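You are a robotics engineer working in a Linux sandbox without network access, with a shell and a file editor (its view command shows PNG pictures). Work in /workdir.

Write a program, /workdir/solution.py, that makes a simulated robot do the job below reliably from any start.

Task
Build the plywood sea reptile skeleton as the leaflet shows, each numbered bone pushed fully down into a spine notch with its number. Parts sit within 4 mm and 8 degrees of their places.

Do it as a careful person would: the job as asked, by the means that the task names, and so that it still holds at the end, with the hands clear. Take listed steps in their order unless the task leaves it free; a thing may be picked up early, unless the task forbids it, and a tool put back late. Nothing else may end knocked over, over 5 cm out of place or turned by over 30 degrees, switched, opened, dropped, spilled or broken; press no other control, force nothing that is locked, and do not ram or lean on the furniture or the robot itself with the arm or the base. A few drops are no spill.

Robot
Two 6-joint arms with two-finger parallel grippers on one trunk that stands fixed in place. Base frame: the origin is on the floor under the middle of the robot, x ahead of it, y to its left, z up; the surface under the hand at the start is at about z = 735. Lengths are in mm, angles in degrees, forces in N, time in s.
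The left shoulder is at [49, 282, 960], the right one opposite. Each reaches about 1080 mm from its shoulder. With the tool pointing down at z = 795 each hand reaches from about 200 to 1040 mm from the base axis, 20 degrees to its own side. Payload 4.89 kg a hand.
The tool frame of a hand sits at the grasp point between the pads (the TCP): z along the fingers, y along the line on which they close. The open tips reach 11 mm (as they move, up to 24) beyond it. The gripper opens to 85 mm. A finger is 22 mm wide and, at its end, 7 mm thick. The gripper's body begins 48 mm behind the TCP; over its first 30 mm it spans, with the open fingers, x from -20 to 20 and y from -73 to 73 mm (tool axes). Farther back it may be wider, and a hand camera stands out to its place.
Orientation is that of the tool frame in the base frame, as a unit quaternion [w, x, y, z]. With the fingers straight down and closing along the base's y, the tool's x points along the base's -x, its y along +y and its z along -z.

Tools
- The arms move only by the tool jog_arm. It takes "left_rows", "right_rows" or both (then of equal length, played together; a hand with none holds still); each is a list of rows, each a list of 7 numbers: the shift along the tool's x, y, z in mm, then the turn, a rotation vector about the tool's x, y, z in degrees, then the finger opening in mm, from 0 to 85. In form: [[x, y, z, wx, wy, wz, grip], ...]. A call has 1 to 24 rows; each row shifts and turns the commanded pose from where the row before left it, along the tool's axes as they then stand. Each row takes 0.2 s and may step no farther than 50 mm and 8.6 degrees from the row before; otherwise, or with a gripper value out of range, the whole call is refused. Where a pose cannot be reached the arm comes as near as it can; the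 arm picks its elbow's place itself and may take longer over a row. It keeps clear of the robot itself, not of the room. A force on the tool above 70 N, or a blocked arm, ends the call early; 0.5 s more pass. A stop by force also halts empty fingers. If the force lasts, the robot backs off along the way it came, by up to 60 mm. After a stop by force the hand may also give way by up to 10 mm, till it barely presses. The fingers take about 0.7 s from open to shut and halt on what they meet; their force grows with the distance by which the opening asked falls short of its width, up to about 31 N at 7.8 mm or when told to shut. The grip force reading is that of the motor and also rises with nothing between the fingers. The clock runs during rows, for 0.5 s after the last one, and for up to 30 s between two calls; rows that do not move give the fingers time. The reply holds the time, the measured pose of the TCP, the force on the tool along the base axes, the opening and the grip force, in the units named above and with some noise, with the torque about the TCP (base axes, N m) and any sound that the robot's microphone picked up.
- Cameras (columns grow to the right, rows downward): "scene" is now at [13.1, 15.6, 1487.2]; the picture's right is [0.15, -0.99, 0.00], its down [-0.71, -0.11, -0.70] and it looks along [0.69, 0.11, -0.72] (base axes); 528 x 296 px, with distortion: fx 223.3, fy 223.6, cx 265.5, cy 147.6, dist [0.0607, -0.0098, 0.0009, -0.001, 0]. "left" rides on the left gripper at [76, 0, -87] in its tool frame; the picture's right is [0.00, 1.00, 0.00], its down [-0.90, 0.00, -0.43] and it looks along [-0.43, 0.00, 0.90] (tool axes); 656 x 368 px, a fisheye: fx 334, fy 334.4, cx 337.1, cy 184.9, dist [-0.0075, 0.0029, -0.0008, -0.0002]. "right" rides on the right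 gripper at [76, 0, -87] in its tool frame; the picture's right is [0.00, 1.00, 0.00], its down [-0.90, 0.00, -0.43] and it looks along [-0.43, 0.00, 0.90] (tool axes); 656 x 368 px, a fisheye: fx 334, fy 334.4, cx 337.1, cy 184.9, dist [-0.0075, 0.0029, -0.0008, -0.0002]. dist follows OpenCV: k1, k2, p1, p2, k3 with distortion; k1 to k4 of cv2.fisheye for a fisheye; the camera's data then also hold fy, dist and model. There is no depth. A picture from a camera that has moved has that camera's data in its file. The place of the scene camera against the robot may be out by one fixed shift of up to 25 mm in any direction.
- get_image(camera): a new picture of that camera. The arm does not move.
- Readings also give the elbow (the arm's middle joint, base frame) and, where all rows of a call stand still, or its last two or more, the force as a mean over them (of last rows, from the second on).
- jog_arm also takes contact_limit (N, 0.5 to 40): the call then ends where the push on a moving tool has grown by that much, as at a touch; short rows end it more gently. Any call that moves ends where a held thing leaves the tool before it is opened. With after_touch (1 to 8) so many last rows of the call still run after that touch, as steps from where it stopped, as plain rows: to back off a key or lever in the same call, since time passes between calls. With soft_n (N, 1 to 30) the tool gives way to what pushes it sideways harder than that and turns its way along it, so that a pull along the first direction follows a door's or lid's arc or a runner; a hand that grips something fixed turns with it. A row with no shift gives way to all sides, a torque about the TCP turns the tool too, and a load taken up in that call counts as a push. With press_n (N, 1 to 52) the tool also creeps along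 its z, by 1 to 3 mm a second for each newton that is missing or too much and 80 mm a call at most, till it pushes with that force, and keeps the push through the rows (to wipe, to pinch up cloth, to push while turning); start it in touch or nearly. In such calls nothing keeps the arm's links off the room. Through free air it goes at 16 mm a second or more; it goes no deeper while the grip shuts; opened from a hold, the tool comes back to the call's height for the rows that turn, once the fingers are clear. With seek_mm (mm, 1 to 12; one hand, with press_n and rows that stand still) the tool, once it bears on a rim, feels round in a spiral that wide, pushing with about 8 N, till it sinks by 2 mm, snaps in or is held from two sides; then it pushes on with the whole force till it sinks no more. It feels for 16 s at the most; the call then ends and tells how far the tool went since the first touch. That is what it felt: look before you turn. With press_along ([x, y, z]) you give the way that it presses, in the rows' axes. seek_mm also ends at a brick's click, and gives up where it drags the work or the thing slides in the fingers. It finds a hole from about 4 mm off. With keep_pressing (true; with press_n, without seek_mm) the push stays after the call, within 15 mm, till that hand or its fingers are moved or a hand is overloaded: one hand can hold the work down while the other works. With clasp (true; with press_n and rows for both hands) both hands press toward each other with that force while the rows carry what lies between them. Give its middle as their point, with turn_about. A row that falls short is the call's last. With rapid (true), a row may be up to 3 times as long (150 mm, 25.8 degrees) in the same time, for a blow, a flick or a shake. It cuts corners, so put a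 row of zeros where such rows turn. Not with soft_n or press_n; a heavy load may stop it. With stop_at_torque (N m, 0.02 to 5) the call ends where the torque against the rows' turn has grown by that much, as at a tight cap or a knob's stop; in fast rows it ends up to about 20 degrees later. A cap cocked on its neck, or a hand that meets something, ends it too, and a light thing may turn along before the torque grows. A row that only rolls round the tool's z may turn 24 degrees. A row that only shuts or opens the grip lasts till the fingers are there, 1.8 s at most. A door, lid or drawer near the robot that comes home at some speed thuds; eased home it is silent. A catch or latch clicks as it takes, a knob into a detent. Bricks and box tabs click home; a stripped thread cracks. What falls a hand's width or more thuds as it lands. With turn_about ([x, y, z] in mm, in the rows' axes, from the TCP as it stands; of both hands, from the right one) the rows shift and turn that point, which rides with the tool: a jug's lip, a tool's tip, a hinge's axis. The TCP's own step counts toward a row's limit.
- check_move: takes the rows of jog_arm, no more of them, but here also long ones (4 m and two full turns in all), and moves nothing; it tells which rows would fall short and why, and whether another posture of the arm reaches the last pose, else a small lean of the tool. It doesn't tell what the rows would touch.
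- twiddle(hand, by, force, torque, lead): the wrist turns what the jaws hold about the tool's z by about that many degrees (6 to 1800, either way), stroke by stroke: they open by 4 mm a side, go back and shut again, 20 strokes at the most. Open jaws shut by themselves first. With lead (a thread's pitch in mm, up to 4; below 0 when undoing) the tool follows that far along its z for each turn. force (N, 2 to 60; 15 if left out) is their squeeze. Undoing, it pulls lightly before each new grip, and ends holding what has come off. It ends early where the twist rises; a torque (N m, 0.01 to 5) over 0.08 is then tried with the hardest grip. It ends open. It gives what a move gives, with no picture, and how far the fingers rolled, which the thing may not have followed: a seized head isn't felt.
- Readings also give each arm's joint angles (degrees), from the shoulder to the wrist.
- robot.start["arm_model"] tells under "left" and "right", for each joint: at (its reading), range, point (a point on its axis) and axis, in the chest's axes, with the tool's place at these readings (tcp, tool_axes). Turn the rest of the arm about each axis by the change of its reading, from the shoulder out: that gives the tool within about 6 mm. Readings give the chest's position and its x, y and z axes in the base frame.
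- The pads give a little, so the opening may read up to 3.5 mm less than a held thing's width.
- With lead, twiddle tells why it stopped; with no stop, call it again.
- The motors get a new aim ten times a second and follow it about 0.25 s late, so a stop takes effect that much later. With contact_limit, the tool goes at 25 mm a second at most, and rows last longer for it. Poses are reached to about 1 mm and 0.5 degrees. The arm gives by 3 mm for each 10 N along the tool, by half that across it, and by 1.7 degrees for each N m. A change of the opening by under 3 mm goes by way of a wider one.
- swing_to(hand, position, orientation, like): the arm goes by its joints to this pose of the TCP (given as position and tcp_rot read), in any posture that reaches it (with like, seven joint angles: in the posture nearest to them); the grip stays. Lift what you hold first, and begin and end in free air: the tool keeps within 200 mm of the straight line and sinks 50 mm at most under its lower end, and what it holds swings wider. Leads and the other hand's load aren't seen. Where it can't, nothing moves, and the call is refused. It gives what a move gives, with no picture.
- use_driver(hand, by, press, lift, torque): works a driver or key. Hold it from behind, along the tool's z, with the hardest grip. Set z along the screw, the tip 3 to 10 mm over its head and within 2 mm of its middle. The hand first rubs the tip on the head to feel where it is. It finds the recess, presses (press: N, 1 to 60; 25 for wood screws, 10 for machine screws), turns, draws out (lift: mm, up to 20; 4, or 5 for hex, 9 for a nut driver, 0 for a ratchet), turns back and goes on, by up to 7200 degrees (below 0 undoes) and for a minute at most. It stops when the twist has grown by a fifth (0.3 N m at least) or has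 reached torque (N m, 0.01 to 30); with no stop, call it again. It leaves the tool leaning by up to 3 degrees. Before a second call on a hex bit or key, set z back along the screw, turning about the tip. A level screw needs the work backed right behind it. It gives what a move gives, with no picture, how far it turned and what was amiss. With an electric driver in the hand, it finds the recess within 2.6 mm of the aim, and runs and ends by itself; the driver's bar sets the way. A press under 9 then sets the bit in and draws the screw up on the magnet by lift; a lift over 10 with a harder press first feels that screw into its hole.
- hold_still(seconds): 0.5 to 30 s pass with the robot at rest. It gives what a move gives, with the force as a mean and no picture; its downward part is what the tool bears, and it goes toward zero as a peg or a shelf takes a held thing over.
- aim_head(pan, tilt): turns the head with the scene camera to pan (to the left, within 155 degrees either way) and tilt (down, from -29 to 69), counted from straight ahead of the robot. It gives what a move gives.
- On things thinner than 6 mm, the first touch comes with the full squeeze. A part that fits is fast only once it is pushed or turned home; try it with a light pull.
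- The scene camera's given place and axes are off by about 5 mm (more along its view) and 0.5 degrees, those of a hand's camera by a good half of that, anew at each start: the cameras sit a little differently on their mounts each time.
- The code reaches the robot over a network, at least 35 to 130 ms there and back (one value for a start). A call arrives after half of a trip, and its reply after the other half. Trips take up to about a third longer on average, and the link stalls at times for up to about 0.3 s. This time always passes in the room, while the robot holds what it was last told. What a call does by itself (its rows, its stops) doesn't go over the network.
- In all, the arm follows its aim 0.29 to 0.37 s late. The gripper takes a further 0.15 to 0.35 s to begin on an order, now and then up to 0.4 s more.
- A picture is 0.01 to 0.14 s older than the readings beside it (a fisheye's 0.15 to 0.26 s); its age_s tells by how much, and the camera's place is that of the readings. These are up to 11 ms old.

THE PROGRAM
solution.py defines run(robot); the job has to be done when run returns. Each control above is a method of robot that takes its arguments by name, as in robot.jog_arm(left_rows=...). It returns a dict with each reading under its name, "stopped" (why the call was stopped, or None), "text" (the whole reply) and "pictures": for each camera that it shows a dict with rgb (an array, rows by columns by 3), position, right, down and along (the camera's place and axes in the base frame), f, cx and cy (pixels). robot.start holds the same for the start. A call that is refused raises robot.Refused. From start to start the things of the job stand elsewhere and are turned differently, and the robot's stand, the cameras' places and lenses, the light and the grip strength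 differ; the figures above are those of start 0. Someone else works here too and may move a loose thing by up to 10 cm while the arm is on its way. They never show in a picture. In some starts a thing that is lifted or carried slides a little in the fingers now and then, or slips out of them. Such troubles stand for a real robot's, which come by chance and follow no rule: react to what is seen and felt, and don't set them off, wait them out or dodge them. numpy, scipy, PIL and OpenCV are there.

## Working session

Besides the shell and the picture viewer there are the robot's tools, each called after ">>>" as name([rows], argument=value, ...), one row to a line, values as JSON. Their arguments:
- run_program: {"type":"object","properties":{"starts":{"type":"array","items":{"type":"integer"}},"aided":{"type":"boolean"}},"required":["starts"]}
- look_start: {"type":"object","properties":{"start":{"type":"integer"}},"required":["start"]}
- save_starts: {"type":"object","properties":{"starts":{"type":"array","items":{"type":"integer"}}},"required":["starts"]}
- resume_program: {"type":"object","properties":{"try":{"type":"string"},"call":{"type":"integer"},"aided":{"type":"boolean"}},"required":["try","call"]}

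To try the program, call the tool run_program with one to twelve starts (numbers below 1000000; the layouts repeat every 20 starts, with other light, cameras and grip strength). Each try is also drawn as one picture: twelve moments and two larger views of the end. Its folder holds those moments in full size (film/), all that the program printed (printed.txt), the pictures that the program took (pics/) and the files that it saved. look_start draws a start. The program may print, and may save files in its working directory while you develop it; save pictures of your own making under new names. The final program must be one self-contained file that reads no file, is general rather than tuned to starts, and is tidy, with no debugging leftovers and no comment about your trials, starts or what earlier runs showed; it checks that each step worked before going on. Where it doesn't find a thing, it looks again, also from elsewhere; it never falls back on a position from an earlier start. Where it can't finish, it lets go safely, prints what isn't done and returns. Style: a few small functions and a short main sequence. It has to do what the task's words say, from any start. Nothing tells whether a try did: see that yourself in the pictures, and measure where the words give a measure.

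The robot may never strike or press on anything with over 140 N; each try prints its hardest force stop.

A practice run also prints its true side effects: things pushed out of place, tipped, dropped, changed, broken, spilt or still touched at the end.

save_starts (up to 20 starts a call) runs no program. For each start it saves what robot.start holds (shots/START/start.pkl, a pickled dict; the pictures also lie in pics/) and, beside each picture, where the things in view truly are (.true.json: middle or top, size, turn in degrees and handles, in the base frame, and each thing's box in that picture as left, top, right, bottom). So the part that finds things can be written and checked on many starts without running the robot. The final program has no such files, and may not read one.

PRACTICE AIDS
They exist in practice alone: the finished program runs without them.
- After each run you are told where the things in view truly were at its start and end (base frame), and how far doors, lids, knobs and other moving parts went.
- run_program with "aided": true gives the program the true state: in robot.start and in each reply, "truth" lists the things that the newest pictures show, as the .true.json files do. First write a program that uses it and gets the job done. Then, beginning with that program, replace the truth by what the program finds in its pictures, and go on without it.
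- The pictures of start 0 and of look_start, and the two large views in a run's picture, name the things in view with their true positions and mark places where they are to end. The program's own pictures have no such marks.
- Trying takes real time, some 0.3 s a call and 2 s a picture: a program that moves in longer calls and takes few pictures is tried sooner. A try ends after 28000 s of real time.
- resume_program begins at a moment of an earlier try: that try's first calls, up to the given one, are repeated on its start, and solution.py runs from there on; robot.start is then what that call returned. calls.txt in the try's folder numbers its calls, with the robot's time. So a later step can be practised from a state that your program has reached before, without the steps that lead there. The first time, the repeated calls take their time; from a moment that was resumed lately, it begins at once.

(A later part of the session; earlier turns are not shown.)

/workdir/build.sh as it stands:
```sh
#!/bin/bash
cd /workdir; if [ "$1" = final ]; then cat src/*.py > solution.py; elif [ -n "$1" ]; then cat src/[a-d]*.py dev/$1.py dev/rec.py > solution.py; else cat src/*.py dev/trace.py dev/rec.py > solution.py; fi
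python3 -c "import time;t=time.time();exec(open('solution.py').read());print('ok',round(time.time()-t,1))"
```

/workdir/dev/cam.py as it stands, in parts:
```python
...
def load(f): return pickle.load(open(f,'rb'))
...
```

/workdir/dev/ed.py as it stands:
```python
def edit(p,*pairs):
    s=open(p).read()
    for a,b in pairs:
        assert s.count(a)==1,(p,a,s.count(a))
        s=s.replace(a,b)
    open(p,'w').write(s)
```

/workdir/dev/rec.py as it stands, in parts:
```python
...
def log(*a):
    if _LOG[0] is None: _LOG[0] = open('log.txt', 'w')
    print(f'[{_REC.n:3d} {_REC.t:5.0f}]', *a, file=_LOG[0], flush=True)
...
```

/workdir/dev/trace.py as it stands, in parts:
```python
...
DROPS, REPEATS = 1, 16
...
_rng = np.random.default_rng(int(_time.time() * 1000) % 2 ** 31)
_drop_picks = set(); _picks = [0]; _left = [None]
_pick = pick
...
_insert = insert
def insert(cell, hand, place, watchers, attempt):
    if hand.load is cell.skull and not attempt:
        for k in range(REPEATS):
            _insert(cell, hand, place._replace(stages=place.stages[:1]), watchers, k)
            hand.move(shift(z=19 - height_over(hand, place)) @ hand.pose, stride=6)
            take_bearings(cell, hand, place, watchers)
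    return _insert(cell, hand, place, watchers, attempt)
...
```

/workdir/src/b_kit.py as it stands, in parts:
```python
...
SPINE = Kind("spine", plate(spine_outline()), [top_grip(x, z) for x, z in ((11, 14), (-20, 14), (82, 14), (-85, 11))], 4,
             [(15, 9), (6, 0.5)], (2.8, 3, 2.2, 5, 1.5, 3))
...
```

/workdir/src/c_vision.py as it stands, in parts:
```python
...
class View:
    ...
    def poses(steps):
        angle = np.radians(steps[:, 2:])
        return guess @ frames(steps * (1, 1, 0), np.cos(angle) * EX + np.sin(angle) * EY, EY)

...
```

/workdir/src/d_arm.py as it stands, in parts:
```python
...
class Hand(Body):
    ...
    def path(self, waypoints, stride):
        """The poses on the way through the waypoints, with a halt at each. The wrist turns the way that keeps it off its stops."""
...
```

```bash
cd /workdir && cat src/f_task.py
```

```text
# ---------------------------------------------------------------- planning a part's move

Hold = namedtuple("Hold", "hand grip span")
Place = namedtuple("Place", "bearer seat stages")
UPRIGHT, FLAT = [np.eye(4)], [turn(EX, 90), turn(EX, -90)]
HOOK = ((2, 0.7, 18), (-1.5, 0.7, 17), (-2.3, 0.9, 10), (-2.3, 2.6, 5), (-1, 4.5, 0))  # gap, depth and tilt of the skull's lower lip


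def approach(tool):
    """The tool's poses on its way to a grip, the farthest first."""
    return np.array([tool @ shift(z=-d) for d in np.linspace(45 + lean(tool) / 2, 0, 6)])


def finger_tips(tools, spans):
    """The corners of the finger tips, for each of several tool poses and the width to be held there."""
    return carry(tools, np.stack([np.column_stack([x + 0 * spans, s * (spans / 2 + 9), tip_reach(spans)]) for x in (-11, 11) for s in (-1, 1)], 1))


def obstacles(cell, part, hand):
    """What a hand at work on a part must keep off. Its finger tips may touch what things lie on."""
    return hand.other.bodies(hand.other.rest) + [
        Body(thing.shape, shift(z=-3) @ thing.pose) if thing in (*cell.fixtures, cell.plinth) else thing
        for thing in cell.scene(part)]


def can_grip(cell, part, hold, pose):
    """Whether the hand can get hold of a part that has this pose."""
    tool, body, things = pose @ hold.grip, [Body(part.shape, pose)], obstacles(cell, part, hold.hand)
    return (lean(tool) < 63 and hold.hand.roll(tool)[0] < ROLL and gaps(gripper(hold.span + 1), tool, body)[0] > -0.7
            and gaps(gripper(hold.span + GAPE), approach(tool), body).min() > 1.5
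            and all(cell.room(hold.hand, at, things, hold.span + GAPE)[0] > 1.5 for at in approach(tool)[::-1]))


def way_out(cell, part, hold):
    """The shift that gets a part free when it is held so. None if there is none, or no way for the hand to come."""
    hand, tool, back = hold.hand, part.pose @ hold.grip, unit((part.middle - cell.plinth.middle) * (1, 1, 0))
    ways = (EZ, part.pose[:3, 2], unit(0.3 * EZ - tool[:3, 2] * (1, 1, 0)), unit(0.3 * EZ + back), unit(EZ + back))
    for way in ways if cell.route(hand, approach(tool)[0], hand.other.rest, hold.span + GAPE) else ():
        steps = np.array([shift(*(d * way)) for d in range(0, 140, 4)])
        free = gaps(part.shape, steps @ part.pose, cell.scene(part))
        steps = steps[:(free > 15).argmax() + 1]
        if (free.max() > 15 and free[:len(steps)].min() > min(free[0], 0) - 1.2
                and cell.room(hand, steps @ tool, obstacles(cell, part, hand), hold.span).min() > 1):
            return steps[-1]
    return None


def holds(cell, part):
    """The hands and grips that may serve to pick a part up, each with its cost, the best first."""
    (grips, spans, costs), found = part.kind.grips, []
    tools = part.pose @ grips
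    clear = (lean(tools) < 63) & (clearance(finger_tips(tools, spans), cell.scene(part)).min(1) > -2)
    chance = np.random.default_rng(part.tries).uniform(0, 0.3 * part.tries, len(grips))
    for hand in cell.hands:
        roll = hand.roll(tools)
        rank = costs + chance + roll / 200 + (lean(tools) / 50) ** 2 + (lean(grips) / 70) ** 2 + norm(part.middle - hand.shoulder) / 400
        found += [(rank[k], costs[k], Hold(hand, grips[k], spans[k])) for k in np.flatnonzero(clear & (roll < ROLL))]
    return [entry[1:] for entry in sorted(found, key=lambda entry: entry[0])]


def free_seats(cell, part):
    """The places in the model that are still free for a part."""
    bearer = cell.tray if part is cell.plinth else cell.plinth if part.kind in (STAND, SPINE) else cell.spine
    taken = [other.local[:3, 3] for other in cell.parts if other.placed and other.parent is bearer and other is not part]
    free = [seat for seat in seats(part.kind) if all(norm(seat[:3, 3] - there) > 10 for there in taken)]
    return Place(bearer, np.array(free), part.kind.stages)


def bench(cell, part, attitudes):
    """The free places on the felt behind the plinth where a part can be set down in one of these attitudes."""
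    places = np.array([shift(-75, y, -carry(attitude, part.shape.points)[:, 2].min()) @ turn(EZ, yaw) @ attitude
                       @ shift(*-part.shape.middle * (1, 0, attitude[2, 2] < 1))
                       for y in range(-195, 196, 65) for yaw in range(0, 360, 45) for attitude in attitudes])
    others = [thing for thing in cell.scene(part) if thing.shape not in (TRAY, TABLE)]
    return Place(cell.tray, places[gaps(part.shape, cell.tray.pose @ places, others) >= FAR], [])


def handy_places(part, hold, places, most_lean, toward):
    """Of several places, those that the hand reaches when it holds the part so, the nearest to a point first."""
    poses = places.bearer.pose @ places.seat
    roll = np.maximum(hold.hand.roll(poses @ hold.grip), hold.hand.roll(shift(z=45) @ poses @ hold.grip))
    chance = np.random.default_rng(part.tries).uniform(0, 40 * (part.tries - 1), len(poses))
    order = np.argsort(roll + chance + norm(poses[:, :3, 3] - toward))
    fine = (roll < ROLL - 10) & (lean(poses @ hold.grip) < most_lean)
    return [places._replace(seat=seat) for seat in places.seat[order[fine[order]][:10]]]


def can_put(cell, part, hold, place):
    """Whether the hand has room to put a part in a place, to let it slide home and to leave."""
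    pose, slide = place.bearer.pose @ place.seat, place.stages[-1][1] if place.stages else 3
    tool, sliding = shift(z=slide) @ pose @ hold.grip, [Body(part.shape, shift(z=z) @ pose) for z in np.linspace(0, slide, 4)]
    return (gaps(gripper(hold.span + GAPE), approach(tool), sliding).min() > 1.5 and all(
        cell.room(hold.hand, at, obstacles(cell, part, hold.hand), hold.span + GAPE)[0] > 3.5
        for at in (*approach(tool)[::-1], shift(z=15) @ tool, shift(z=30) @ tool)))


def regrip_places(cell, part, attitudes, goal):
    """The places on the bench from which a part can be taken up with a grip that leads to a goal."""
    places, (grips, spans, costs) = bench(cell, part, attitudes), part.kind.grips
    depth = (finger_tips(grips, spans)[..., 1] * np.sign(grips[:, 1:2, 2])).max(1) - part.shape.high[1]
    suits = costs < 1 if attitudes is UPRIGHT else (lean(grips) < 63) & (np.abs(grips[:, 1, 2]) > 0.45) & (depth < 1.3)
    tried = (Hold(hand, grips[k], spans[k]) for k in np.argsort(costs - lean(grips) / 40) if suits[k] for hand in cell.hands)
    final = (hold for hold in tried if any(can_put(cell, part, hold, at) for at in handy_places(part, hold, goal, 63, part.middle)))
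    final = list(islice(final, 16))
    fine = [any(can_grip(cell, part, hold, cell.tray.pose @ seat) for hold in final) for seat in places.seat]
    return places._replace(seat=places.seat[fine])


def destinations(cell, part, aside):
    """Where a part may go next, the best first, each with the most that the grip may cost and lean there.
    Only the skull is broad enough to be stood up with a weak grip."""
    home, broad = free_seats(cell, part), part is cell.skull
    if not aside:
        yield home, 1, 10
    upright = bench(cell, part, UPRIGHT) if aside else regrip_places(cell, part, UPRIGHT, home)
    yield upright, 9 if broad else 1, 63
    if not broad:
        yield home, 9, 63
    yield regrip_places(cell, part, FLAT, upright if broad else home), 9, 63
    if not aside:
        yield home, 9, 100
    yield bench(cell, part, FLAT), 9, 63


def plan_move(cell, part, aside=False):
    """Plans a part's next move: to its seat if it can be held well for that, else onto the bench for a new grip."""
    options, toward = holds(cell, part), carry(cell.tray.pose, (0 if aside else -212, 100 * (part is cell.skull), 0))
    grippable = lru_cache(None)(lambda k: can_grip(cell, part, options[k][1], part.pose))
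    exit_with = lru_cache(None)(lambda k: way_out(cell, part, options[k][1]))
    for places, most_cost, most_lean in destinations(cell, part, aside):
        for k, (cost, hold) in enumerate(options if len(places.seat) else ()):
            for place in handy_places(part, hold, places, most_lean, toward) if cost < most_cost else ():
                if grippable(k) and can_put(cell, part, hold, place) and exit_with(k) is not None:
                    return hold, exit_with(k), place
    return None


def open_ways(cell, part):
    """The level shifts that nothing bars for a part, those that lead to the most open ground first."""
    scene, around = cell.scene(part), np.array([carry(turn(EZ, angle), EX) for angle in range(0, 360, 30)])
    halo = np.vstack([part.middle + around * radius + z * EZ for radius in (15, 40) for z in (0, 40, 90)])
    standing, least = [thing for thing in scene if thing.shape not in (TRAY, TABLE)], min(gaps(part.shape, part.pose, scene)[0], 0) - 1.2
    chance, (middle, reach), rated = np.random.default_rng(part.tries), cell.table_top(), []
    for step in np.vstack([around * length for length in (20, 40, 75)]):
        if (gaps(part.shape, np.linspace(part.pose, shift(*step) @ part.pose, 16), scene).min() > least
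                and (np.abs(part.middle + step - middle)[:2] < np.subtract(reach, 60)).all()):
            topples = abs(unit(step) @ part.pose[:3, 1])
            way_home = norm(part.middle + step - carry(cell.tray.pose, (-75, 0, 0)))
            rated.append((way_home / 40 - clearance(halo + step, standing).mean() - 5 * topples + chance.uniform(0, part.tries / 3), step))
    return [shift(*step) for _, step in sorted(rated, key=lambda pair: pair[0])]


def plan_drag(cell, part):
    """Plans how to draw a part along with the closed finger tips: the hand, its pose on the part and the shift."""
    edges = moved_edges(part.pose, part.shape.edges[::17])
    spots = sorted(edges[:, 0] - 3 * (edges[:, 2] + edges[:, 3]) + 2 * EZ, key=lambda spot: norm(spot - part.middle))[:12:2]
    tools = np.array([shift(*spot) @ turn(EZ, yaw) @ turn(EY, tilt) @ DOWN @ shift(11 * (tilt > 0), 0, -24)
                      for tilt in (0, 30, 48, 62) for spot in spots for yaw in range(0, 360, 30)])
    things = {hand: obstacles(cell, part, hand) for hand in sorted(cell.hands, key=lambda hand: norm(hand.shoulder - part.middle))}
    fitting = [(hand, tool) for hand in things for tool in tools[cell.room(hand, tools, things[hand], 1) > 2.5]]
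    for way, (hand, tool) in product(open_ways(cell, part), fitting):
        if (cell.room(hand, [*np.linspace(tool, way @ tool, 8), over(part, tool), way @ over(part, tool)], things[hand], 1).min() > 2.5
                and cell.route(hand, over(part, tool), hand.other.rest, 1)):
            return hand, tool, way
    return None


def over(part, tool):
    """A tool's pose raised till the finger tips are clear over a part."""
    return shift(z=carry(part.pose, part.shape.points)[:, 2].max() + 8 - carry(tool, [(-11, 0, 24)])[0, 2]) @ tool


# ---------------------------------------------------------------- moving a part

def grasp(cell, part, hold):
    """Looks at a part from close by, and closes the fingers on it."""
    hand = hold.hand
    hand.set_opening(hold.span + GAPE)
    cell.travel(hand, approach(part.pose @ hold.grip)[0], approach(part.pose @ hold.grip))
    if not cell.measure(part, cell.look(hand), (1, 1, 0.7, 1, 1, 1)):
        part.lost = True
        raise Trouble(f"the {part.kind.name} is not where it was")
    tool = part.pose @ hold.grip
    hand.move(tool @ shift(z=-30))
    hand.creep(tool, tool[:3, 2], (16, 7, 0))
    if norm(hand.pose[:3, 3] - tool[:3, 3]) < 6:
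        hand.set_opening(0)
    hand.span = hold.span
    if hand.opening or abs(hand.width - hold.span) > 3:
        hand.let_go()
        part.lost = True
        raise Trouble(f"the {hand.side} hand got no grip on the {part.kind.name}")


def check_load(cell, hand, views):
    """Measures how the part sits in the fingers: it may have slid or turned between the pads."""
    slid = hand.load.local @ hand.grip
    hand.load.local = shift(slid[0, 3], 0, slid[2, 3]) @ turn(EY, rotvec(slid)[1]) @ inv(hand.grip)
    for leeway in ((1.5, 0.7, 3, 1, 3, 1), (4, 1, 5, 4, 10, 4)):
        if fit(views, [hand.load], leeway, cell.scene(), about=hand.pose @ shift(z=18)) > SEEN:
            return
        hand.load.local = inv(hand.grip)
    raise Trouble(f"the {hand.load.kind.name} sits askew in the fingers")


def pick(cell, part, hold, lift):
    hand = hold.hand
    grasp(cell, part, hold)
    part.attach(hand)
    hand.load, hand.span, hand.grip, part.placed = part, hand.width, hold.grip, False
    if not hand.move(lift @ hand.pose, stride=12):
        raise Trouble(f"the {part.kind.name} does not come free")
    check_load(cell, hand, cell.look(hand))


def carry_low(cell, hand, hover):
    """Takes the load low over the felt to the side of the model, so that it travels little above it."""
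    part = hand.load
    low = shift(z=cell.tray.pose[2, 3] + 25 - carry(hover @ part.local, part.shape.points)[:, 2].min()) @ hover
    spots = [shift(*carry(turn(EZ, angle), (radius, 0, 0))) @ low for radius in (120, 160) for angle in range(0, 360, 30)]
    for spot in sorted(spots, key=lambda spot: norm(spot[:3, 3] - hand.pose[:3, 3]) + 2 * norm(spot[:3, 3] - low[:3, 3])):
        x, y, _ = carry(inv(cell.tray.pose) @ spot @ part.local, part.shape.middle)
        if -200 < x < 0 and abs(y) < 230 and cell.room(hand, [spot, spot + (hover - low)], cell.scene(hand)).min() > 20:
            return cell.travel(hand, spot)


def tool_at(hand, place, height=0.0):
    """The tool's pose that holds the load so high over a place."""
    return place.bearer.pose @ shift(z=height) @ place.seat @ inv(hand.load.local)


def height_over(hand, place):
    return (inv(place.bearer.pose @ place.seat) @ hand.load.pose)[2, 3]


def take_bearings(cell, hand, place, watchers):
    """Measures the load and the part that it goes on, from both hands."""
    views = cell.look(*watchers)
    if place.stages and not cell.measure(place.bearer, views, (1.5, 1, 1.5, 0.7, 1, 0.5)):
        raise Trouble(f"the {place.bearer.kind.name} is not where it was")
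    check_load(cell, hand, views)


def tilted(hand, place, side, gap, depth, tilt):
    """The tool's pose that holds the skull tilted, the lower lip of its pocket so far beside and under the top of its tab."""
    lip = shift(0, -side * (2 + gap), place.stages[0][0] - depth) @ turn(EX, side * tilt) @ shift(0, side * 2.2, 0)
    return tool_at(hand, place._replace(seat=place.seat @ lip))


def hook_on(cell, hand, place, attempt):
    """Starts the skull on its tab. Its pocket has no lead-in, so it is tilted, the lower lip is brought against the side of the tab,
    and the skull is righted about that lip. The other lip must not bear on the tab meanwhile, or it would drag it along."""
    things, down, first = cell.scene(hand) + hand.other.bodies(), -place.bearer.pose[:3, 2], hand.sign * (-1) ** attempt
    side = next((s for s in (first, -first) if cell.room(hand, tilted(hand, place, s, 2, -8, HOOK[0][2]), things)[0] > 5), 0)
    if side and hand.move(tilted(hand, place, side, 2, -8, HOOK[0][2]), stride=8):
        start, *steps = [tilted(hand, place, side, *step) for step in HOOK]
        hand.line_up(start, down, 3)
        hand.line_up(start, down, 0, 0.4)
        hand.move(*steps, stride=1.5)
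    return bool(side)


def insert(cell, hand, place, watchers, attempt):
    """Lets the load down through its openings, lining it up anew before each. Tells whether it went in.
    A skull that binds on its tab counts as in: drawing it off could pull the model over."""
    for stage, (gate, inside) in enumerate(place.stages):
        goal, down = tool_at(hand, place), -place.bearer.pose[:3, 2]
        if not (hand.load is cell.skull and stage == 0 and hook_on(cell, hand, place, attempt)):
            if height_over(hand, place) > gate + 2:
                hand.creep(goal, down, [gate + 3])
                hand.line_up(goal, down, gate + 2)
            for _ in range(2):
                if hand.creep(goal, down, np.linspace(height_over(hand, place), inside, 4)[1:]):
                    break
        take_bearings(cell, hand, place, watchers)
        if height_over(hand, place) > gate - 2:
            return stage > 0 and hand.load is cell.skull
    if hand.load.kind.number:
        hand.line_up(tool_at(hand, place), down, inside)
    return True


def put(cell, hand, place):
    """Carries the load to a place and lets it go there, while the other hand's camera watches from the side."""
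    part, top = hand.load, place.stages[0][0] if place.stages else 0
    if top:
        carry_low(cell, hand, tool_at(hand, place, top + 12))
    sights = [(hand.sign * yaw, tilt, distance) for yaw in (20, 40, 0, 60, 85) for tilt in (58, 45) for distance in (280, 330)]
    shun = [body for height in (0, top + 12, top + 70) for body in hand.bodies(tool_at(hand, place, height))]
    shun += hand.bodies(approach(tool_at(hand, place))[0])
    if top and part is cell.skull:
        shun += [body for side in (1, -1) for body in hand.bodies(tilted(hand, place, side, *HOOK[0]))]
    point = carry(place.bearer.pose @ place.seat, part.shape.middle * (0, 0, not top))
    watchers = [hand, hand.other] if cell.aim(hand.other, point, sights, shun) else [hand]
    cell.travel(hand, tool_at(hand, place, top + 12))
    for attempt in range(12 if part is cell.skull else 4):
        take_bearings(cell, hand, place, watchers)
        if not top:
            hand.creep(tool_at(hand, place), -EZ, (6, 4, 2, 0.5, -1.5))
        if not top or insert(cell, hand, place, watchers, attempt):
            break
        hand.move(shift(z=top + 5 - height_over(hand, place)) @ hand.pose, stride=6)
    else:
        raise Trouble(f"the {part.kind.name} does not go in")
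    hand.let_go()
    part.attach(place.bearer)
    part.local, part.placed = place.seat, bool(top) or part is cell.plinth
    views = cell.look(*watchers)
    if top:
        cell.measure(place.bearer, views, (1, 1, 1, 0.7, 0.7, 0.5))
    if not part.placed:
        part.lost = not cell.measure(part, views)
    elif not (cell.measure(part, views) and part.seated() and (not top or place.bearer.seated())):
        cell.inspect()
    elif part.parent is cell.spine:
        part.local = frame(place.seat[:3, 3], *part.local[:3, :3].T)


def drag(cell, part):
    """Draws a part that no hand can grip toward open ground, the closed finger tips pressed lightly on it."""
    low = part.middle[2] < cell.tray.pose[2, 3] + 55 and (part.parent is None or part.tries > 5)
    hand, tool, way = low and plan_drag(cell, part) or (None, None, None)
    if not hand:
        part.lost = part.tries % 2 == 1
        raise Trouble(f"no hand can get at the {part.kind.name}")
    hand.set_opening(0)
    cell.travel(hand, over(part, tool), [tool, way @ tool])
    if not hand.creep(tool, -EZ, np.arange((hand.pose - tool)[2, 3] - 3, -5, -3)):
        pressed = shift(z=-1.2) @ hand.pose
        hand.move(pressed, way @ pressed, stride=5, contact_limit=18)
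    hand.move(shift(z=8) @ hand.pose)
    part.pose, part.lost = way @ part.pose, True


def move_part(cell, part, aside=False):
    part.tries += 1
    plan = plan_move(cell, part, aside)
    if plan:
        hold, lift, place = plan
        pick(cell, part, hold, lift)
        put(cell, hold.hand, place)
    else:
        drag(cell, part)


def set_down(cell, hand):
    """Gets rid of a load: on the bench if that can be done, else by opening the fingers."""
    part = hand.load
    with suppress(Trouble):
        hold = Hold(hand, inv(part.local), hand.span)
        for attitudes in (FLAT, UPRIGHT):
            for place in handy_places(part, hold, bench(cell, part, attitudes), 63, part.middle):
                if can_put(cell, part, hold, place):
                    return put(cell, hand, place)
    if hand.load:
        part.attach(None)
        part.lost = True
        hand.let_go()


def take_hold(cell, parts):
    """Closes a hand firmly on the first of these parts that it can get at."""
    for part in parts:
        for cost, hold in holds(cell, part):
            if cost < 1 and can_grip(cell, part, hold, part.pose):
                grasp(cell, part, hold)
                return hold.hand
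    raise Trouble("no hand can get at the model to set it right")


def straighten(cell):
    """Rocks the spine lengthwise by one of its bones, till both stands are in its slots and upright."""
    hand, along = take_hold(cell, sorted(cell.stack(cell.spine)[1:], key=lambda bone: abs(bone.local[0, 3]))), cell.plinth.pose[:3, 0]
    middle = shift(*-cell.spine.local[0, 3] * along) @ hand.pose
    hand.move(*[shift(*x * along) @ middle for x in (5, -5, 0)], stride=2.5)
    hand.let_go()


def press_home(cell):
    """Sets the skull straight and lets it down, when it has stuck part-way on its tab."""
    hand, seat = take_hold(cell, [cell.skull]), cell.spine.pose @ seats(SKULL)[0]
    goal = seat @ inv(cell.skull.pose) @ hand.pose
    hand.move(shift(z=(cell.skull.pose - seat)[2, 3]) @ goal, goal, stride=1.5)
    hand.let_go()
    cell.skull.pose = seat


# ---------------------------------------------------------------- the job

MOST_TRIES = 15
MOST_SECONDS = 3600
BUILDING_SITE = Shape([box((-330, -120), (-240, 280), (-9, 60))], gap=30)


def next_part(cell):
    """The first part in the leaflet's order that can go in now. One that gives much trouble waits for the others."""
    for stage in (cell.parts[:1], cell.parts[1:3], cell.parts[3:4], cell.parts[4:]):
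        missing = [part for part in stage if not part.placed]
        if missing:
            return min((part for part in missing if part.tries < MOST_TRIES), key=lambda part: part.tries // 5, default=None)
    return None


def askew(cell):
    """The part that is joined to the model but must be set right there, if there is one."""
    return next((part for part in (cell.spine, cell.skull) if part.placed and not part.seated() and part.tries < MOST_TRIES), None)


def take_step(cell):
    """Does the next thing that is due. Returns False when nothing is left that can be done."""
    lost = [part for part in cell.parts if part.lost and part.searches < 2]
    part, crooked, skull = next_part(cell), askew(cell), cell.skull
    if lost:
        lost[0].searches += 1
        cell.locate(lost[0])
        lost[0].searches = 0
    elif crooked:
        crooked.tries += 1
        (press_home if crooked is skull else straighten)(cell)
        cell.inspect()
    elif part is None:
        cell.inspect()
        return bool(next_part(cell) or askew(cell))
    elif part.lost:
        part.tries, part.searches = part.tries + 5, 1
    elif part is not skull and not (skull.placed or skull.lost) and skull.tries < 3 and gaps(BUILDING_SITE, cell.tray.pose, [skull])[0] < 5:
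        move_part(cell, skull, aside=True)
    else:
        move_part(cell, part)
    return True


def recover(cell):
    """Frees the hands and lifts them clear. The model is looked over if a hand was near it."""
    near = any(norm((hand.pose[:3, 3] - cell.plinth.middle)[:2]) < 220 and not hand.opening for hand in cell.hands)
    for hand in cell.hands:
        if hand.load:
            set_down(cell, hand)
        if not hand.opening:
            cell.reach(hand, hand.raised(hand.pose, hand.pose[2, 3] + 70))
            hand.set_opening(85)
    if near and cell.plinth.placed:
        cell.inspect()


def build(cell):
    while cell.hands[0].time < MOST_SECONDS:
        try:
            if not take_step(cell):
                return
        except Trouble as trouble:
            print("Trouble:", trouble)
            with suppress(Trouble):
                recover(cell)


def run(robot):
    cell = Cell(robot)
    try:
        cell.survey()
        build(cell)
    except (Trouble, robot.Refused) as trouble:
        print("Trouble:", trouble)
    for hand in cell.hands:
        if hand.load:
            set_down(cell, hand)
        cell.park(hand)
    missing = [part.kind.name for part in cell.parts if not (part.placed and (part.kind in (PLINTH, STAND) or part.seated()))]
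    print("Not in place: " + ", ".join(missing) if missing else "The skeleton is built.")
```

```bash
cd /workdir && cat dev/trace.py dev/rec.py; cat dev/t53.py; cat dev/drops.py; cat dev/fake.py | head -120; cat py
```

```text
# ======================= dev only: tracing
def _name(b):
    if hasattr(b, 'kind'): return b.kind.name
    return 'tray' if b.shape is TRAY else next((k.name + '?' for k in (NECK, FLIPPERS, RIB3, RIB4, RIB5, RIB6, TAIL, STAND, SPINE, SKULL, PLINTH) if k.shape is b.shape), 'thing')
_fit = fit
def fit(views, group, leeway, *a, **k):
    before = group[0].pose; t = _time.process_time()
    share = _fit(views, group, leeway, *a, **k); b = group[0]
    more = ''
    if getattr(b, 'parent', None) is not None and isinstance(b.parent, Hand): more = f'slid {p6(b.parent.grip @ b.local)}' if b.parent.grip is not None else ''
    elif getattr(b, 'placed', False): more = f'offseat {min((p6(inv(s) @ b.local) for s in seats(b.kind)), key=norm)}'
    if 'mount_leeway' in k and views[0]: more = f'mount {p6(inv(CAMERA) @ views[0].mount[0])}'
    log(f'   fit {_name(b)} v{len(views)} {share:.2f} d{p6(inv(before) @ b.pose)} {more} ({_time.process_time() - t:.1f}s)')
    return share
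def _wrap(owner, name, before=None, after=None):
    f = owner[name] if isinstance(owner, dict) else getattr(owner, name)
    def g(*a, **k):
        t = _time.process_time()
        if before: log(before(*a, **k))
        try: r = f(*a, **k)
        except Trouble as e:
            if not hasattr(e, 'told'): e.told = True; log('TROUBLE in', name, ':', e)
            raise
        if after: log(after(r, *a, **k), f'({_time.process_time() - t:.1f}s)')
        return r
    if isinstance(owner, dict): owner[name] = g
    else: setattr(owner, name, g)
_G = globals()
_wrap(_G, 'plan_move', lambda cell, part, *a: f'PLAN {part.kind.name} #{cell.parts.index(part)} try {part.tries} at {p6(part.pose)}',
      lambda r, cell, part, *a: '  NO PLAN' if r is None else f'  plan {r[0].hand.side} grip {p6(r[0].grip)} span {r[0].span:.1f} lean {lean(part.pose @ r[0].grip):.0f}/{lean(r[2].seat @ r[0].grip):.0f} out {r[1][:3, 3]} to {_name(r[2].bearer)} {p6(r[2].seat)}')
_wrap(_G, 'pick', None, lambda r, cell, part, hold, lift: f'  picked width {hold.hand.width}')
_wrap(_G, 'put', lambda cell, hand, place: f'  put on {_name(place.bearer)} at {p6(place.bearer.pose)}', lambda r, *a: '  put done')
_wrap(_G, 'insert', None, lambda r, cell, hand, place, w, aside: f'  insert {r} attempt {aside} off {p6(inv(place.bearer.pose @ place.seat) @ hand.load.pose)} watchers {len(w)}')
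_hook = hook_on
_VAR = [HOOK, ((2, 0.6, 15), (-1.5, 0.6, 14), (-2, 1.2, 9), (-2, 2.6, 4), (-1, 4.5, 0)),
        ((2, 1.0, 24), (-1.5, 1.0, 22), (-2.5, 0.8, 12), (-2.5, 2.6, 6), (-1, 4.5, 0)),
        ((2, 0.8, 20), (-2.5, 0.8, 13), (-3, 3, 6), (-1, 4.5, 0))]
_vk = [0]
def hook_on(cell, hand, place, attempt):
    mv = hand.move; v = _vk[0] // 2 % len(_VAR) if _vk[0] < REPEATS else 0; _G['HOOK'] = _VAR[v]; _vk[0] += 1
    def move(*a, **k):
        r = mv(*a, **k); M = inv(place.bearer.pose @ place.seat) @ hand.load.pose; s = np.sign(rotvec(M)[0])
        lip = carry(M, (0, -s * 2.2, 0)); log(f'     hook v{v} tilt {rotvec(M)[0]:.1f} gap {-s * lip[1] - 2:.2f} depth {14 - lip[2]:.2f} x {lip[0]:.1f} yaw {rotvec(M)[2]:.1f}'); return r
    hand.move = move
    try: return _hook(cell, hand, place, attempt)
    finally: del hand.move
_wrap(_G, 'plan_drag', None, lambda r, c, p: '  NO DRAG' if r is None else f'  DRAG {r[0].side} lean {lean(r[1]):.0f} at {p6(r[1])} by {r[2][:3, 3]}')
_wrap(_G, 'drag', None, lambda r, c, p: f'  dragged; expect {p.middle}')
_wrap(_G, 'set_down', lambda cell, hand: f'SET DOWN {hand.load.kind.name}')
_wrap(_G, 'straighten', lambda cell: f'STRAIGHTEN {p6(cell.spine.local)}')
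_wrap(_G, 'press_home', lambda cell: f'PRESS HOME {p6(cell.skull.local)}')
_wrap(_G, 'regrip_places', None, lambda r, c, p, a, h: f'  regrip places {len(r.seat)} {len(a)}')
_wrap(_G, 'edge_cloud', None, lambda r, v, s, lo, hi: f'  cloud {len(r)} from {len(v)} views about {(lo + hi) / 2}')
_wrap(Cell, 'locate', lambda cell, part: f'LOCATE {part.kind.name} near {part.middle}', lambda r, cell, part: f'  located {p6(part.pose)}')
_wrap(Cell, 'inspect', lambda cell: 'INSPECT', lambda r, cell: f'  inspected; placed {sum(p.placed for p in cell.parts)}')
_wrap(Cell, 'survey', None, lambda r, cell: f'surveyed tray {p6(cell.tray.pose)} leaflet {p6(cell.leaflet.local)} plinth {cell.parts[0].lost} {p6(cell.parts[0].pose)} skull {cell.parts[-1].lost} {p6(cell.parts[-1].pose)}')
_wrap(Cell, 'travel')
_wrap(Hand, 'creep', None, lambda r, h, goal, way, ds: f'    creep {r} to {ds[-1]:.1f}: off {(h.pose - goal)[:3, 3]} F {_REC.last.get(h.side + "_force")}')
_take_step = take_step
def take_step(cell):
    _pk.dump(dict(v=1, call=_REC.n, tray=cell.tray.pose, leaflet=cell.leaflet.pose, mounts=[h.mount[0] for h in cell.hands],
                  parts=[(p.pose, cell.parts.index(p.parent) if p.parent in cell.parts else 'tray' if p.parent is cell.tray else None, p.lost, p.placed, p.tries) for p in cell.parts]),
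             open('states.pkl', 'ab'))
    return _take_step(cell)


# forced drops and repeated skull insertions
DROPS, REPEATS = 1, 16
import time as _time
_rng = np.random.default_rng(int(_time.time() * 1000) % 2 ** 31)
_drop_picks = set(); _picks = [0]; _left = [None]
_pick = pick
def pick(cell, part, hold, lift):
    if not _picks[0]: _drop_picks.update(_rng.choice(np.arange(2, 20), DROPS, replace=False).tolist())
    _pick(cell, part, hold, lift); _picks[0] += 1
    _left[0] = _rng.uniform(0, 550) if _picks[0] in _drop_picks else None
_move = Hand.move
def _dropping_move(self, *waypoints, **k):
    if self.load and _left[0] is not None and not k:
        poses = self.path(waypoints, 30); run_ = np.cumsum(norm(np.diff(np.vstack([self.pose[:3, 3], poses[:, :3, 3]]), axis=0)))
        if run_[-1] > _left[0] or norm(poses[-1][:3, 3] - _CELL[0].plinth.middle) < 260 and poses[-1][2, 3] > 880:
            poses = poses[:max(1, min(np.searchsorted(run_, _left[0]), len(poses) - 1) + 1)]; _left[0] = None
            steps = inv(np.concatenate([[self.pose], poses[:-1]])) @ poses
            rows = [[*s[:3, 3].tolist(), *rotvec(s).tolist(), 0.0] for s in steps]
            for r in rows[-3:]: r[6] = self.span + 14.0
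            rows += [[0, 0, 0, 0, 0, 0, self.span + 14.0]] * 3
            log('FORCED DROP', self.load.kind.name, 'at', poses[-1][:3, 3])
            for f in range(0, len(rows), 24): self.robot.jog_arm(**{self.side + '_rows': rows[f:f + 24]})
            self.note(self.robot.jog_arm(**{self.side + '_rows': [[0, 0, 0, 0, 0, 0, 0.0]]}))
            return _move(self, *waypoints, **k)
        _left[0] -= run_[-1]
    return _move(self, *waypoints, **k)
Hand.move = _dropping_move
_CELL = [None]
_insert = insert
def insert(cell, hand, place, watchers, attempt):
    if hand.load is cell.skull and not attempt:
        for k in range(REPEATS):
            _insert(cell, hand, place._replace(stages=place.stages[:1]), watchers, k)
            hand.move(shift(z=19 - height_over(hand, place)) @ hand.pose, stride=6)
            take_bearings(cell, hand, place, watchers)
    return _insert(cell, hand, place, watchers, attempt)
_survey = Cell.survey
def _survey2(cell): _CELL[0] = cell; _survey(cell)
Cell.survey = _survey2


# ======================= dev only
import pickle as _pk, time as _time
np.set_printoptions(suppress=True, precision=2, linewidth=200)
_LOG = [None]; _LIMIT = 1900; _REAL = 4200; _T0 = _time.time()
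class _Abort(BaseException): pass
def log(*a):
    if _LOG[0] is None: _LOG[0] = open('log.txt', 'w')
    print(f'[{_REC.n:3d} {_REC.t:5.0f}]', *a, file=_LOG[0], flush=True)
def p6(M): return np.r_[M[:3, 3], rotvec(M)]
class _Rec:
    n = 0; t = 0; truth = None; last = {}
    def bind(s, robot):
        s.robot, s.start, s.Refused, s.f = robot, robot.start, robot.Refused, open('replies.pkl', 'wb')
        s.keep('start', {}, robot.start); return s
    def keep(s, name, kw, r):
        s.last = r if 'left_force' in r else s.last; s.t = r.get('time', s.t); s.truth = r.get('truth', s.truth)
        q = dict(r); q['pictures'] = {k: dict(P, rgb=cv2.imencode('.jpg', np.asarray(P['rgb']), [1, 97, cv2.IMWRITE_JPEG_SAMPLING_FACTOR, cv2.IMWRITE_JPEG_SAMPLING_FACTOR_444])[1]) for k, P in (r.get('pictures') or {}).items()}
        _pk.dump((name, kw, q), s.f); s.f.flush()
    def __getattr__(s, name):
        def call(*a, **kw):
            if s.t > _LIMIT or _time.time() - _T0 > _REAL: raise _Abort()
            r = getattr(s.robot, name)(*a, **kw); s.n += 1; s.keep(name, kw, r)
            if r.get('stopped') and 'as much as was asked' not in r['stopped']: log('STOP', r['stopped'][:150])
            return r
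        return call
_REC = _Rec()
_run = run
def run(robot):
    try: _run(_REC.bind(robot))
    except _Abort: print('ABORTED by the dev time limit')
    except Exception:
        import traceback; log(traceback.format_exc()); print(traceback.format_exc()[-600:])
    import resource
    log('END real', round(_time.time() - _T0), 'cpu', round(_time.process_time()), 'rss MB', resource.getrusage(resource.RUSAGE_SELF).ru_maxrss // 1024)
from drops import *
D=pickle.load(open('/workdir/dev/drops.pkl','rb')); rng=np.random.default_rng(0)
def settle(cell,part,P):
    pts,com=body_points(part.kind); c=carry(P,com); R=int(part.shape.radius+25); H=heightmap(cell,part,c,R)
    A=turn(unit(np.cross(P[:3,1]*np.sign(P[2,1]+1e-9),EZ)),np.degrees(np.arccos(min(abs(P[2,1]),1)))); A=A@P
    t=rng.normal(size=(800,3))*(1,1,0)*rng.choice([2,6,20],(800,1)); t[0]=0; Rm=Rotation.from_rotvec(t,degrees=True).as_matrix()@A[:3,:3]
    Q=(pts-com)@Rm.swapaxes(1,2); j=np.clip(Q[...,:2]+R+0.5,0,2*R-1).astype(int); z=(H[j[...,0],j[...,1]]-Q[...,2]).max(1); kk=z.argmin()
    P=np.eye(4); P[:3,:3]=Rm[kk]; P[:3,3]=np.array([c[0],c[1],z[kk]])-Rm[kk]@com; return P
def case(n):
    run,S,k,M,what=D[n]; cell=cell_at(run,S); part=cell.parts[k]; part.attach(None); part.pose=M; part.tries=1; out=[]; t0=time.time()
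    for i in range(6):
        part.tries+=1; r=plan_move(cell,part)
        if r:
            h,_,p=r; out.append(f"{h.hand.side[0]}w{h.span:.0f}:{lean(part.pose@h.grip):.0f}/{lean(p.seat@h.grip):.0f}"+('HOME' if p.stages else 'U' if p.seat[2,2]>0.9 else 'F'))
            if p.stages: break
            part.pose=p.bearer.pose@p.seat; continue
        r=plan_drag(cell,part)
        if r is None: out.append(f'NO DRAG ways {len(open_ways(cell,part))}'); break
        out.append(f'drag{r[0].side[0]}{lean(r[1]):.0f}{r[2][:2,3].round()}'); part.pose=settle(cell,part,r[2]@part.pose)
    print(n,part.kind.name,what,p6(inv(cell.tray.pose)@M)[:2].round(),*out,round(time.time()-t0))
if __name__=='__main__':
    if sys.argv[1]=='list':
        for k in (1,2,3,18): print(k,[n for n,d in enumerate(D) if d[2]==k])
    else:
        for n in sys.argv[1:]: case(int(n))
"""random resting poses of dropped parts -> dev/drops.pkl"""
from vis import *
from scipy.spatial import ConvexHull
def cell_at(run,S):
    Rp=replies(run,0); cell=Cell(Fake(Rp[0][2])); restore(cell,S)
    for h in cell.hands: h.local=h.rest; h.shape=gripper(85)
    return cell
def body_points(kind):
    p=kind.shape.prisms[0]; g=np.stack(np.mgrid[p.low[0]:p.high[0]:2.5,0:1,p.low[2]:p.high[2]:2.5],-1).reshape(-1,3); g=g[p.distance(g)<0]
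    return np.vstack([g+s*p.half*EY for s in (1,-1)]+[kind.shape.points]),g.mean(0)
def heightmap(cell,part,c,R):
    g=np.stack(np.mgrid[-R:R:1.,-R:R:1.,0:1],-1)[:,:,0]+(c[0],c[1],0); z0=cell.tray.pose[2,3]; H=np.full(g.shape[:2],z0-9)
    sc=[b for b in cell.scene(part) if norm((b.middle-c)[:2])<R*1.5+b.shape.radius and b.shape is not TABLE]
    for z in (0,10.3,13,25,35,45,60):
        H[clearance(g+(z0+z-0.4)*EZ,sc)<0.1]=z0+z
    return H
def drop(cell,part,c,rng):
    pts,com=body_points(part.kind); R=int(part.shape.radius+25); H=heightmap(cell,part,c,R); u=rng.random()
    if u<0.8:
        A=turn(EX,rng.choice([90,-90])); t=rng.normal(size=(1500,3))*(1,1,0)*rng.choice([2,6,20],(1500,1)); t[0]=0; mode='flat'
    else:
        o=part.shape.prisms[0].outline; hull=ConvexHull(o); ok=[]
        for (i,j),eq in zip(hull.simplices,hull.equations):
            d=o[j]-o[i]; s=(com[[0,2]]-o[i])@d/(d@d)
            if 0.05<s<0.95: ok.append((np.sqrt(d@d),eq[:2]))
        w=np.array([k[0] for k in ok]); n=ok[rng.choice(len(ok),p=w/w.sum())][1]; A=turn(EY,np.degrees(np.arctan2(n[0],-n[1]))); t=np.zeros((1,3)); mode='edge'
    Rm=Rotation.from_rotvec(t,degrees=True).as_matrix()@(turn(EZ,rng.uniform(0,360))@A)[:3,:3]
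    P=(pts-com)@Rm.swapaxes(1,2); i=np.clip(P[...,:2]+R+0.5,0,2*R-1).astype(int); z=(H[i[...,0],i[...,1]]-P[...,2]).max(1); k=z.argmin()
    M=np.eye(4); M[:3,:3]=Rm[k]; M[:3,3]=np.array([c[0],c[1],z[k]])-Rm[k]@com
    if gaps(part.shape,M,cell.scene(part))[0]<-1.2 or z[k]>cell.tray.pose[2,3]+50 or mode=='edge' and (carry(M,pts)[:,2].min()>cell.tray.pose[2,3]+1): return None
    return M,mode+f'{norm(t[k]):.0f}'
if __name__=='__main__':
    rng=np.random.default_rng(1); out=[]; runs=['017_start44','017_start46','017_start48','017_start50','016_start39']; SS={r:states(r) for r in runs}
    while len(out)<240:
        run=rng.choice(runs); S=SS[run][rng.integers(1,len(SS[run])-1)]; cell=cell_at(run,S)
        todo=[p for p in cell.parts if not p.placed]
        if not todo or any(p.lost for p in cell.parts) or todo[0] is cell.plinth: continue
        part=todo[0]; pl=free_seats(cell,part); seat=(pl.bearer.pose@pl.seat[0])[:3,3]; u=rng.random(); a=part.middle
        for _ in range(20):
            where='rack' if u<0.45 else 'way' if u<0.75 else 'seat'
            c=(a if u<0.45 else a+(seat-a)*rng.random() if u<0.75 else seat)+rng.normal(size=3)*(40 if u<0.75 else 60)
            r=drop(cell,part,c,rng)
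            if r: out.append((run,S,cell.parts.index(part),r[0],where+' '+r[1])); break
    pickle.dump(out,open('/workdir/dev/drops.pkl','wb'))
import sys; sys.path.insert(0,'/workdir/dev')
import vis; from vis import *
G=vis.__dict__
def layout(n):
    T={}
    for f in glob.glob(f'/workdir/shots/{n}/pics/*.true.json'):
        for t in json.load(open(f))['things']: T[(t['name'],tuple(t['centre']))]=t
    T=list(T.values()); st=sorted([t for t in T if 'stand' in t['name']],key=lambda t:t['centre'][1]); sp=[t for t in T if 'spine' in t['name']][0]
    d=np.subtract(st[-1]['centre'],sp['centre']); yaw=np.degrees(np.arctan2(-d[0],d[1]))
    tray=shift(*sp['centre'][:2],744)@turn(EZ,yaw)@shift(0,-7)
    pl=[t for t in T if 'plinth' in t['name']][0]; P=shift(*pl['centre'][:2],pl['centre'][2]-12.3)@turn(EZ,pl['yaw'])
    sk=[t for t in T if 'skull' in t['name']]
    return tray,P,sk
class FakeRobot:
    class Refused(Exception): pass
    def __init__(s,n):
        s.start=pickle.load(open(f'/workdir/shots/{n}/start.pkl','rb')); s.t=0; s.pics=0; s.calls=0; s.state={}
        for side in ('left','right'):
            w,*a=s.start[side+'_tcp_rot']; s.state[side]=[frame(s.start[side+'_position'],*Rotation.from_quat([*a,w]).as_matrix().T),85]
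    def reply(s):
        r={'stopped':None,'time':s.t}; s.calls+=1
        for side,(M,w) in s.state.items():
            q=Rotation.from_matrix(M[:3,:3]).as_quat(); r[side+'_position']=M[:3,3].copy(); r[side+'_tcp_rot']=[q[3],*q[:3]]; r[side+'_width']=w; r[side+'_force']=[0,0,0]
        return r
    def hold_still(s,seconds): s.t+=seconds; return s.reply()
    def jog_arm(s,left_rows=None,right_rows=None,**kw):
        side,rows=('left',left_rows) if left_rows else ('right',right_rows); st=s.state[side]; assert len(rows)<=24
        for r in rows:
            assert norm(np.array(r[:3]))<=50 and norm(np.array(r[3:6]))<=8.6 and 0<=r[6]<=85,r
            st[0]=st[0]@twist(np.array(r[:6])); st[1]=r[6] or s.span; s.t+=max(0.2,norm(np.array(r[:3]))/25*('contact_limit' in kw))
        s.t+=0.6; return s.reply()
def setup(n,seed=0,side=0.25):
    rb=FakeRobot(n); tray,P,sk=layout(n); rng=np.random.default_rng(n+100*seed)
    def picture(h): rb.pics+=1; return None
    Hand.picture=picture; G['fit']=lambda *a,**k:0.7
    Lf=tray@shift(55+rng.uniform(0,30),rng.uniform(-70,70),0)@turn(EZ,rng.uniform(-3,3)); it=iter([tray,Lf,Lf]); G['find_patch']=lambda *a:next(it)
    G['edge_cloud']=lambda *a:None
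    def recognise(c,*a):
        if c.plinth.lost: c.plinth.pose=P; c.plinth.lost=False
        part=c.skull
        if not part.tries:
            while 1:
                x,y=rng.uniform(-480,200),rng.uniform(-500,-80); on=-284<x<34 and y>-439
                part.pose=tray@shift(x,y,0 if on else -9)@turn(EZ,rng.uniform(0,360))@(np.eye(4) if rng.random()>side else shift(z=6)@turn(EX,90*rng.choice([-1,1])))
                if gaps(part.shape,part.pose,[t for t in c.scene() if t.shape not in (TRAY,TABLE)])[0]>15 and gaps(part.shape,part.pose,[c.tray])[0]>-1 and 300<part.pose[0,3]<950: break
            rb.log.append(f'[skull {p6(inv(tray)@part.pose).round()}]')
        for p in c.parts: p.lost=False
    Cell.recognise=recognise
    pm=G.setdefault('_pm',G['plan_move'])
    def plan(cell,part,*a,**k):
        t=time.time(); h,lift,p=pm(cell,part,*a,**k); rb.span=h.span
        rb.log.append(f"{part.kind.name[:5]}:{h.hand.side[0]}{'*' if p.bearer is cell.tray and part.kind is not PLINTH else ''}"+(f"{lean(part.pose@h.grip):.0f}/{lean(p.seat@h.grip):.0f}w{h.span:.0f}" if lean(part.pose@h.grip)+lean(p.seat@h.grip)>8 else '')+(f"({time.time()-t:.0f}s)" if time.time()-t>4 else '')); return h,lift,p
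    tb=G.setdefault('_tb',G['take_bearings'])
    def tb2(cell,hand,place,w):
        if len(w)<2 and place.stages and rb.log[-1][-1]!='!': rb.log[-1]+='!'
        return tb(cell,hand,place,w)
    G['take_bearings']=tb2
    G['plan_move']=plan; rb.log=[]
    return rb
if __name__=='__main__':
    for n in map(int,sys.argv[1:]):
        t=time.time(); rb=setup(n,int(os.environ.get("SEED",0)),float(os.environ.get("SIDE",0.25))); run(rb); print(n,' '.join(rb.log),'sim',round(rb.t),'pics',rb.pics,'calls',rb.calls,'cpu',round(time.time()-t))
#!/bin/bash
ulimit -d 3200000; exec timeout ${T:-500} python3 -u "$@"
```

```bash
cd /workdir && (T=550 ./py dev/t53.py 19 25 27 61 65 84 104 127 136 156 199 217 220 224 226 231 > /tmp/a.txt 2>&1 &) ; T=550 ./py dev/t53.py 21 34 112 142 150 180 193 213 239 24 29 41 63 70 16 40 46 55 60 > /tmp/b.txt 2>&1; sleep 1; cat /tmp/a.txt /tmp/b.txt
```

```text
19 spine rack flat7 [ 2. 15.] rw16:37/60HOME 13
25 spine way flat11 [-52.  20.] lw25:13/83HOME 24
27 spine way flat37 [-194.  -18.] dragl0[75.  0.] lw16:11/60HOME 158
61 spine rack flat17 [24. -6.] lw16:33/45HOME 9
65 spine rack flat9 [59. 49.] lw16:36/45HOME 7
21 skull way flat0 [-57. 197.] lw64:30/60U lw12:0/0HOME 11
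34 skull way edge0 [-231.  167.] lw12:60/60U lw12:0/0HOME 64
112 skull way edge0 [-235.  158.] lw12:30/30U lw12:0/0HOME 11
142 skull seat flat0 [-245.  166.] lw64:30/60U lw12:0/0HOME 8
150 skull seat edge0 [-298.  158.] lw12:0/0HOME 1
180 skull rack flat0 [-453. -277.] rw64:30/60U rw12:0/0HOME 9
193 skull rack flat0 [-47.  88.] lw64:0/0F lw64:30/60U lw12:0/0HOME 73
213 skull seat flat0 [-229.  204.] lw64:30/60U lw12:0/0HOME 12
239 skull way flat0 [-78. 120.] lw64:30/60U lw12:0/0HOME 17
24 stand way flat0 [-274.   17.] lw22:30/60HOME 6
29 stand rack flat14 [-203. -112.] lw22:18/60HOME 8
41 stand rack flat0 [-29. 261.] lw22:60/30HOME 5
63 stand way flat8 [-61. 181.] lw22:25/60HOME 5
70 stand way flat59 [-24. 189.] lw40:57/30F rw22:30/60HOME 31
16 stand way flat10 [-180.  277.] lw22:37/60HOME 5
40 stand rack flat6 [101. 286.] lw22:6/0F lw22:30/60HOME 25
46 stand seat edge0 [-279.  -20.] rw4:36/60HOME 5
55 stand way flat15 [-52. 181.] lw22:30/45HOME 4
60 stand way flat18 [-42. 320.] dragl0[ 35. -20.] lw22:6/15F lw22:30/60HOME 29
```

```bash
sleep 240; cat /tmp/a.txt; pgrep -af t53
```

```text
19 spine rack flat7 [ 2. 15.] rw16:37/60HOME 13
25 spine way flat11 [-52.  20.] lw25:13/83HOME 24
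27 spine way flat37 [-194.  -18.] dragl0[75.  0.] lw16:11/60HOME 158
61 spine rack flat17 [24. -6.] lw16:33/45HOME 9
65 spine rack flat9 [59. 49.] lw16:36/45HOME 7
84 spine way edge0 [-128.  -87.] dragl0[40.  0.] lw25:25/83HOME 171
104 spine rack flat0 [24. 27.] lw16:30/60HOME 8
127 spine way flat12 [-41.  -1.] rw25:17/83HOME 35
136 spine rack flat8 [-22.  53.] lw16:37/45HOME 8
156 spine way flat0 [-83. -18.] rw16:30/60HOME 7
199 spine way flat4 [-24.  79.] lw24:4/90HOME 13
217 spine rack flat0 [-21.  -5.] lw36:45/88HOME 20
220 spine rack flat9 [86. 17.] lw25:9/90HOME 11
224 spine rack flat14 [69. 34.] lw16:31/45HOME 5
226 spine seat flat48 [-288.   -2.] lw24:60/77HOME 43
231 spine seat flat30 [-162.  -37.] lw4:62/0HOME 3
```

```bash
cd /workdir && cat dev/ed.py && python3 - <<'E'
import sys; sys.path.insert(0,'dev')
from ed import edit
edit('dev/trace.py',
("DROPS, REPEATS = 1, 16","DROPS, REPEATS = 2, 0"),
("""    if not _picks[0]: _drop_picks.update(_rng.choice(np.arange(2, 20), DROPS, replace=False).tolist())
    _pick(cell, part, hold, lift); _picks[0] += 1
    _left[0] = _rng.uniform(0, 550) if _picks[0] in _drop_picks else None
""","""    if not _picks[0]: _drop_picks.update(_rng.choice(np.arange(2, 20), DROPS, replace=False).tolist())
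    _pick(cell, part, hold, lift); _picks[0] += 1
    _left[0] = _rng.uniform(0, 550) if _picks[0] in _drop_picks or DROPS and part.kind is SPINE and part.tries == 1 and _rng.random() < 0.35 else None
"""),
("""            log('FORCED DROP', self.load.kind.name, 'at', poses[-1][:3, 3])
""","""            log('FORCED DROP', self.load.kind.name, 'at', poses[-1][:3, 3]); self.load.must_drag = _rng.random() < 0.7
"""),
("""    return _insert(cell, hand, place, watchers, attempt)
""","""    if hand.load is cell.skull and DROPS: place = place._replace(stages=place.stages[:1]); cell.skull.must_press = True
    return _insert(cell, hand, place, watchers, attempt)
_plan_move = plan_move
def plan_move(cell, part, *a):
    if getattr(part, 'must_drag', False):
        part.must_drag = False; log('FORCED DRAG'); return None
    return _plan_move(cell, part, *a)
_askew = askew
def askew(cell):
    r = _askew(cell)
    if r is None and cell.skull.placed and getattr(cell.skull, 'must_press', False): log('FORCED PRESS'); r = cell.skull
    if r is cell.skull: cell.skull.must_press = False
    return r
"""))
edit('dev/rec.py',("_LIMIT = 1900; _REAL = 4200","_LIMIT = 2500; _REAL = 5000"))
E
./build.sh && (T=300 ./py dev/fake.py 3 7 2>&1 | tail -8)
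```

```text
def edit(p,*pairs):
    s=open(p).read()
    for a,b in pairs:
        assert s.count(a)==1,(p,a,s.count(a))
        s=s.replace(a,b)
    open(p,'w').write(s)
ok 1.4
    move_part(cell, part)
    ~~~~~~~~~^^^^^^^^^^^^
  File "/workdir/src/f_task.py", line 339, in move_part
    plan = plan_move(cell, part, aside)
  File "/workdir/dev/fake.py", line 51, in plan
    t=time.time(); h,lift,p=pm(cell,part,*a,**k); rb.span=h.span
                   ^^^^^^^^
TypeError: cannot unpack non-iterable NoneType object
```

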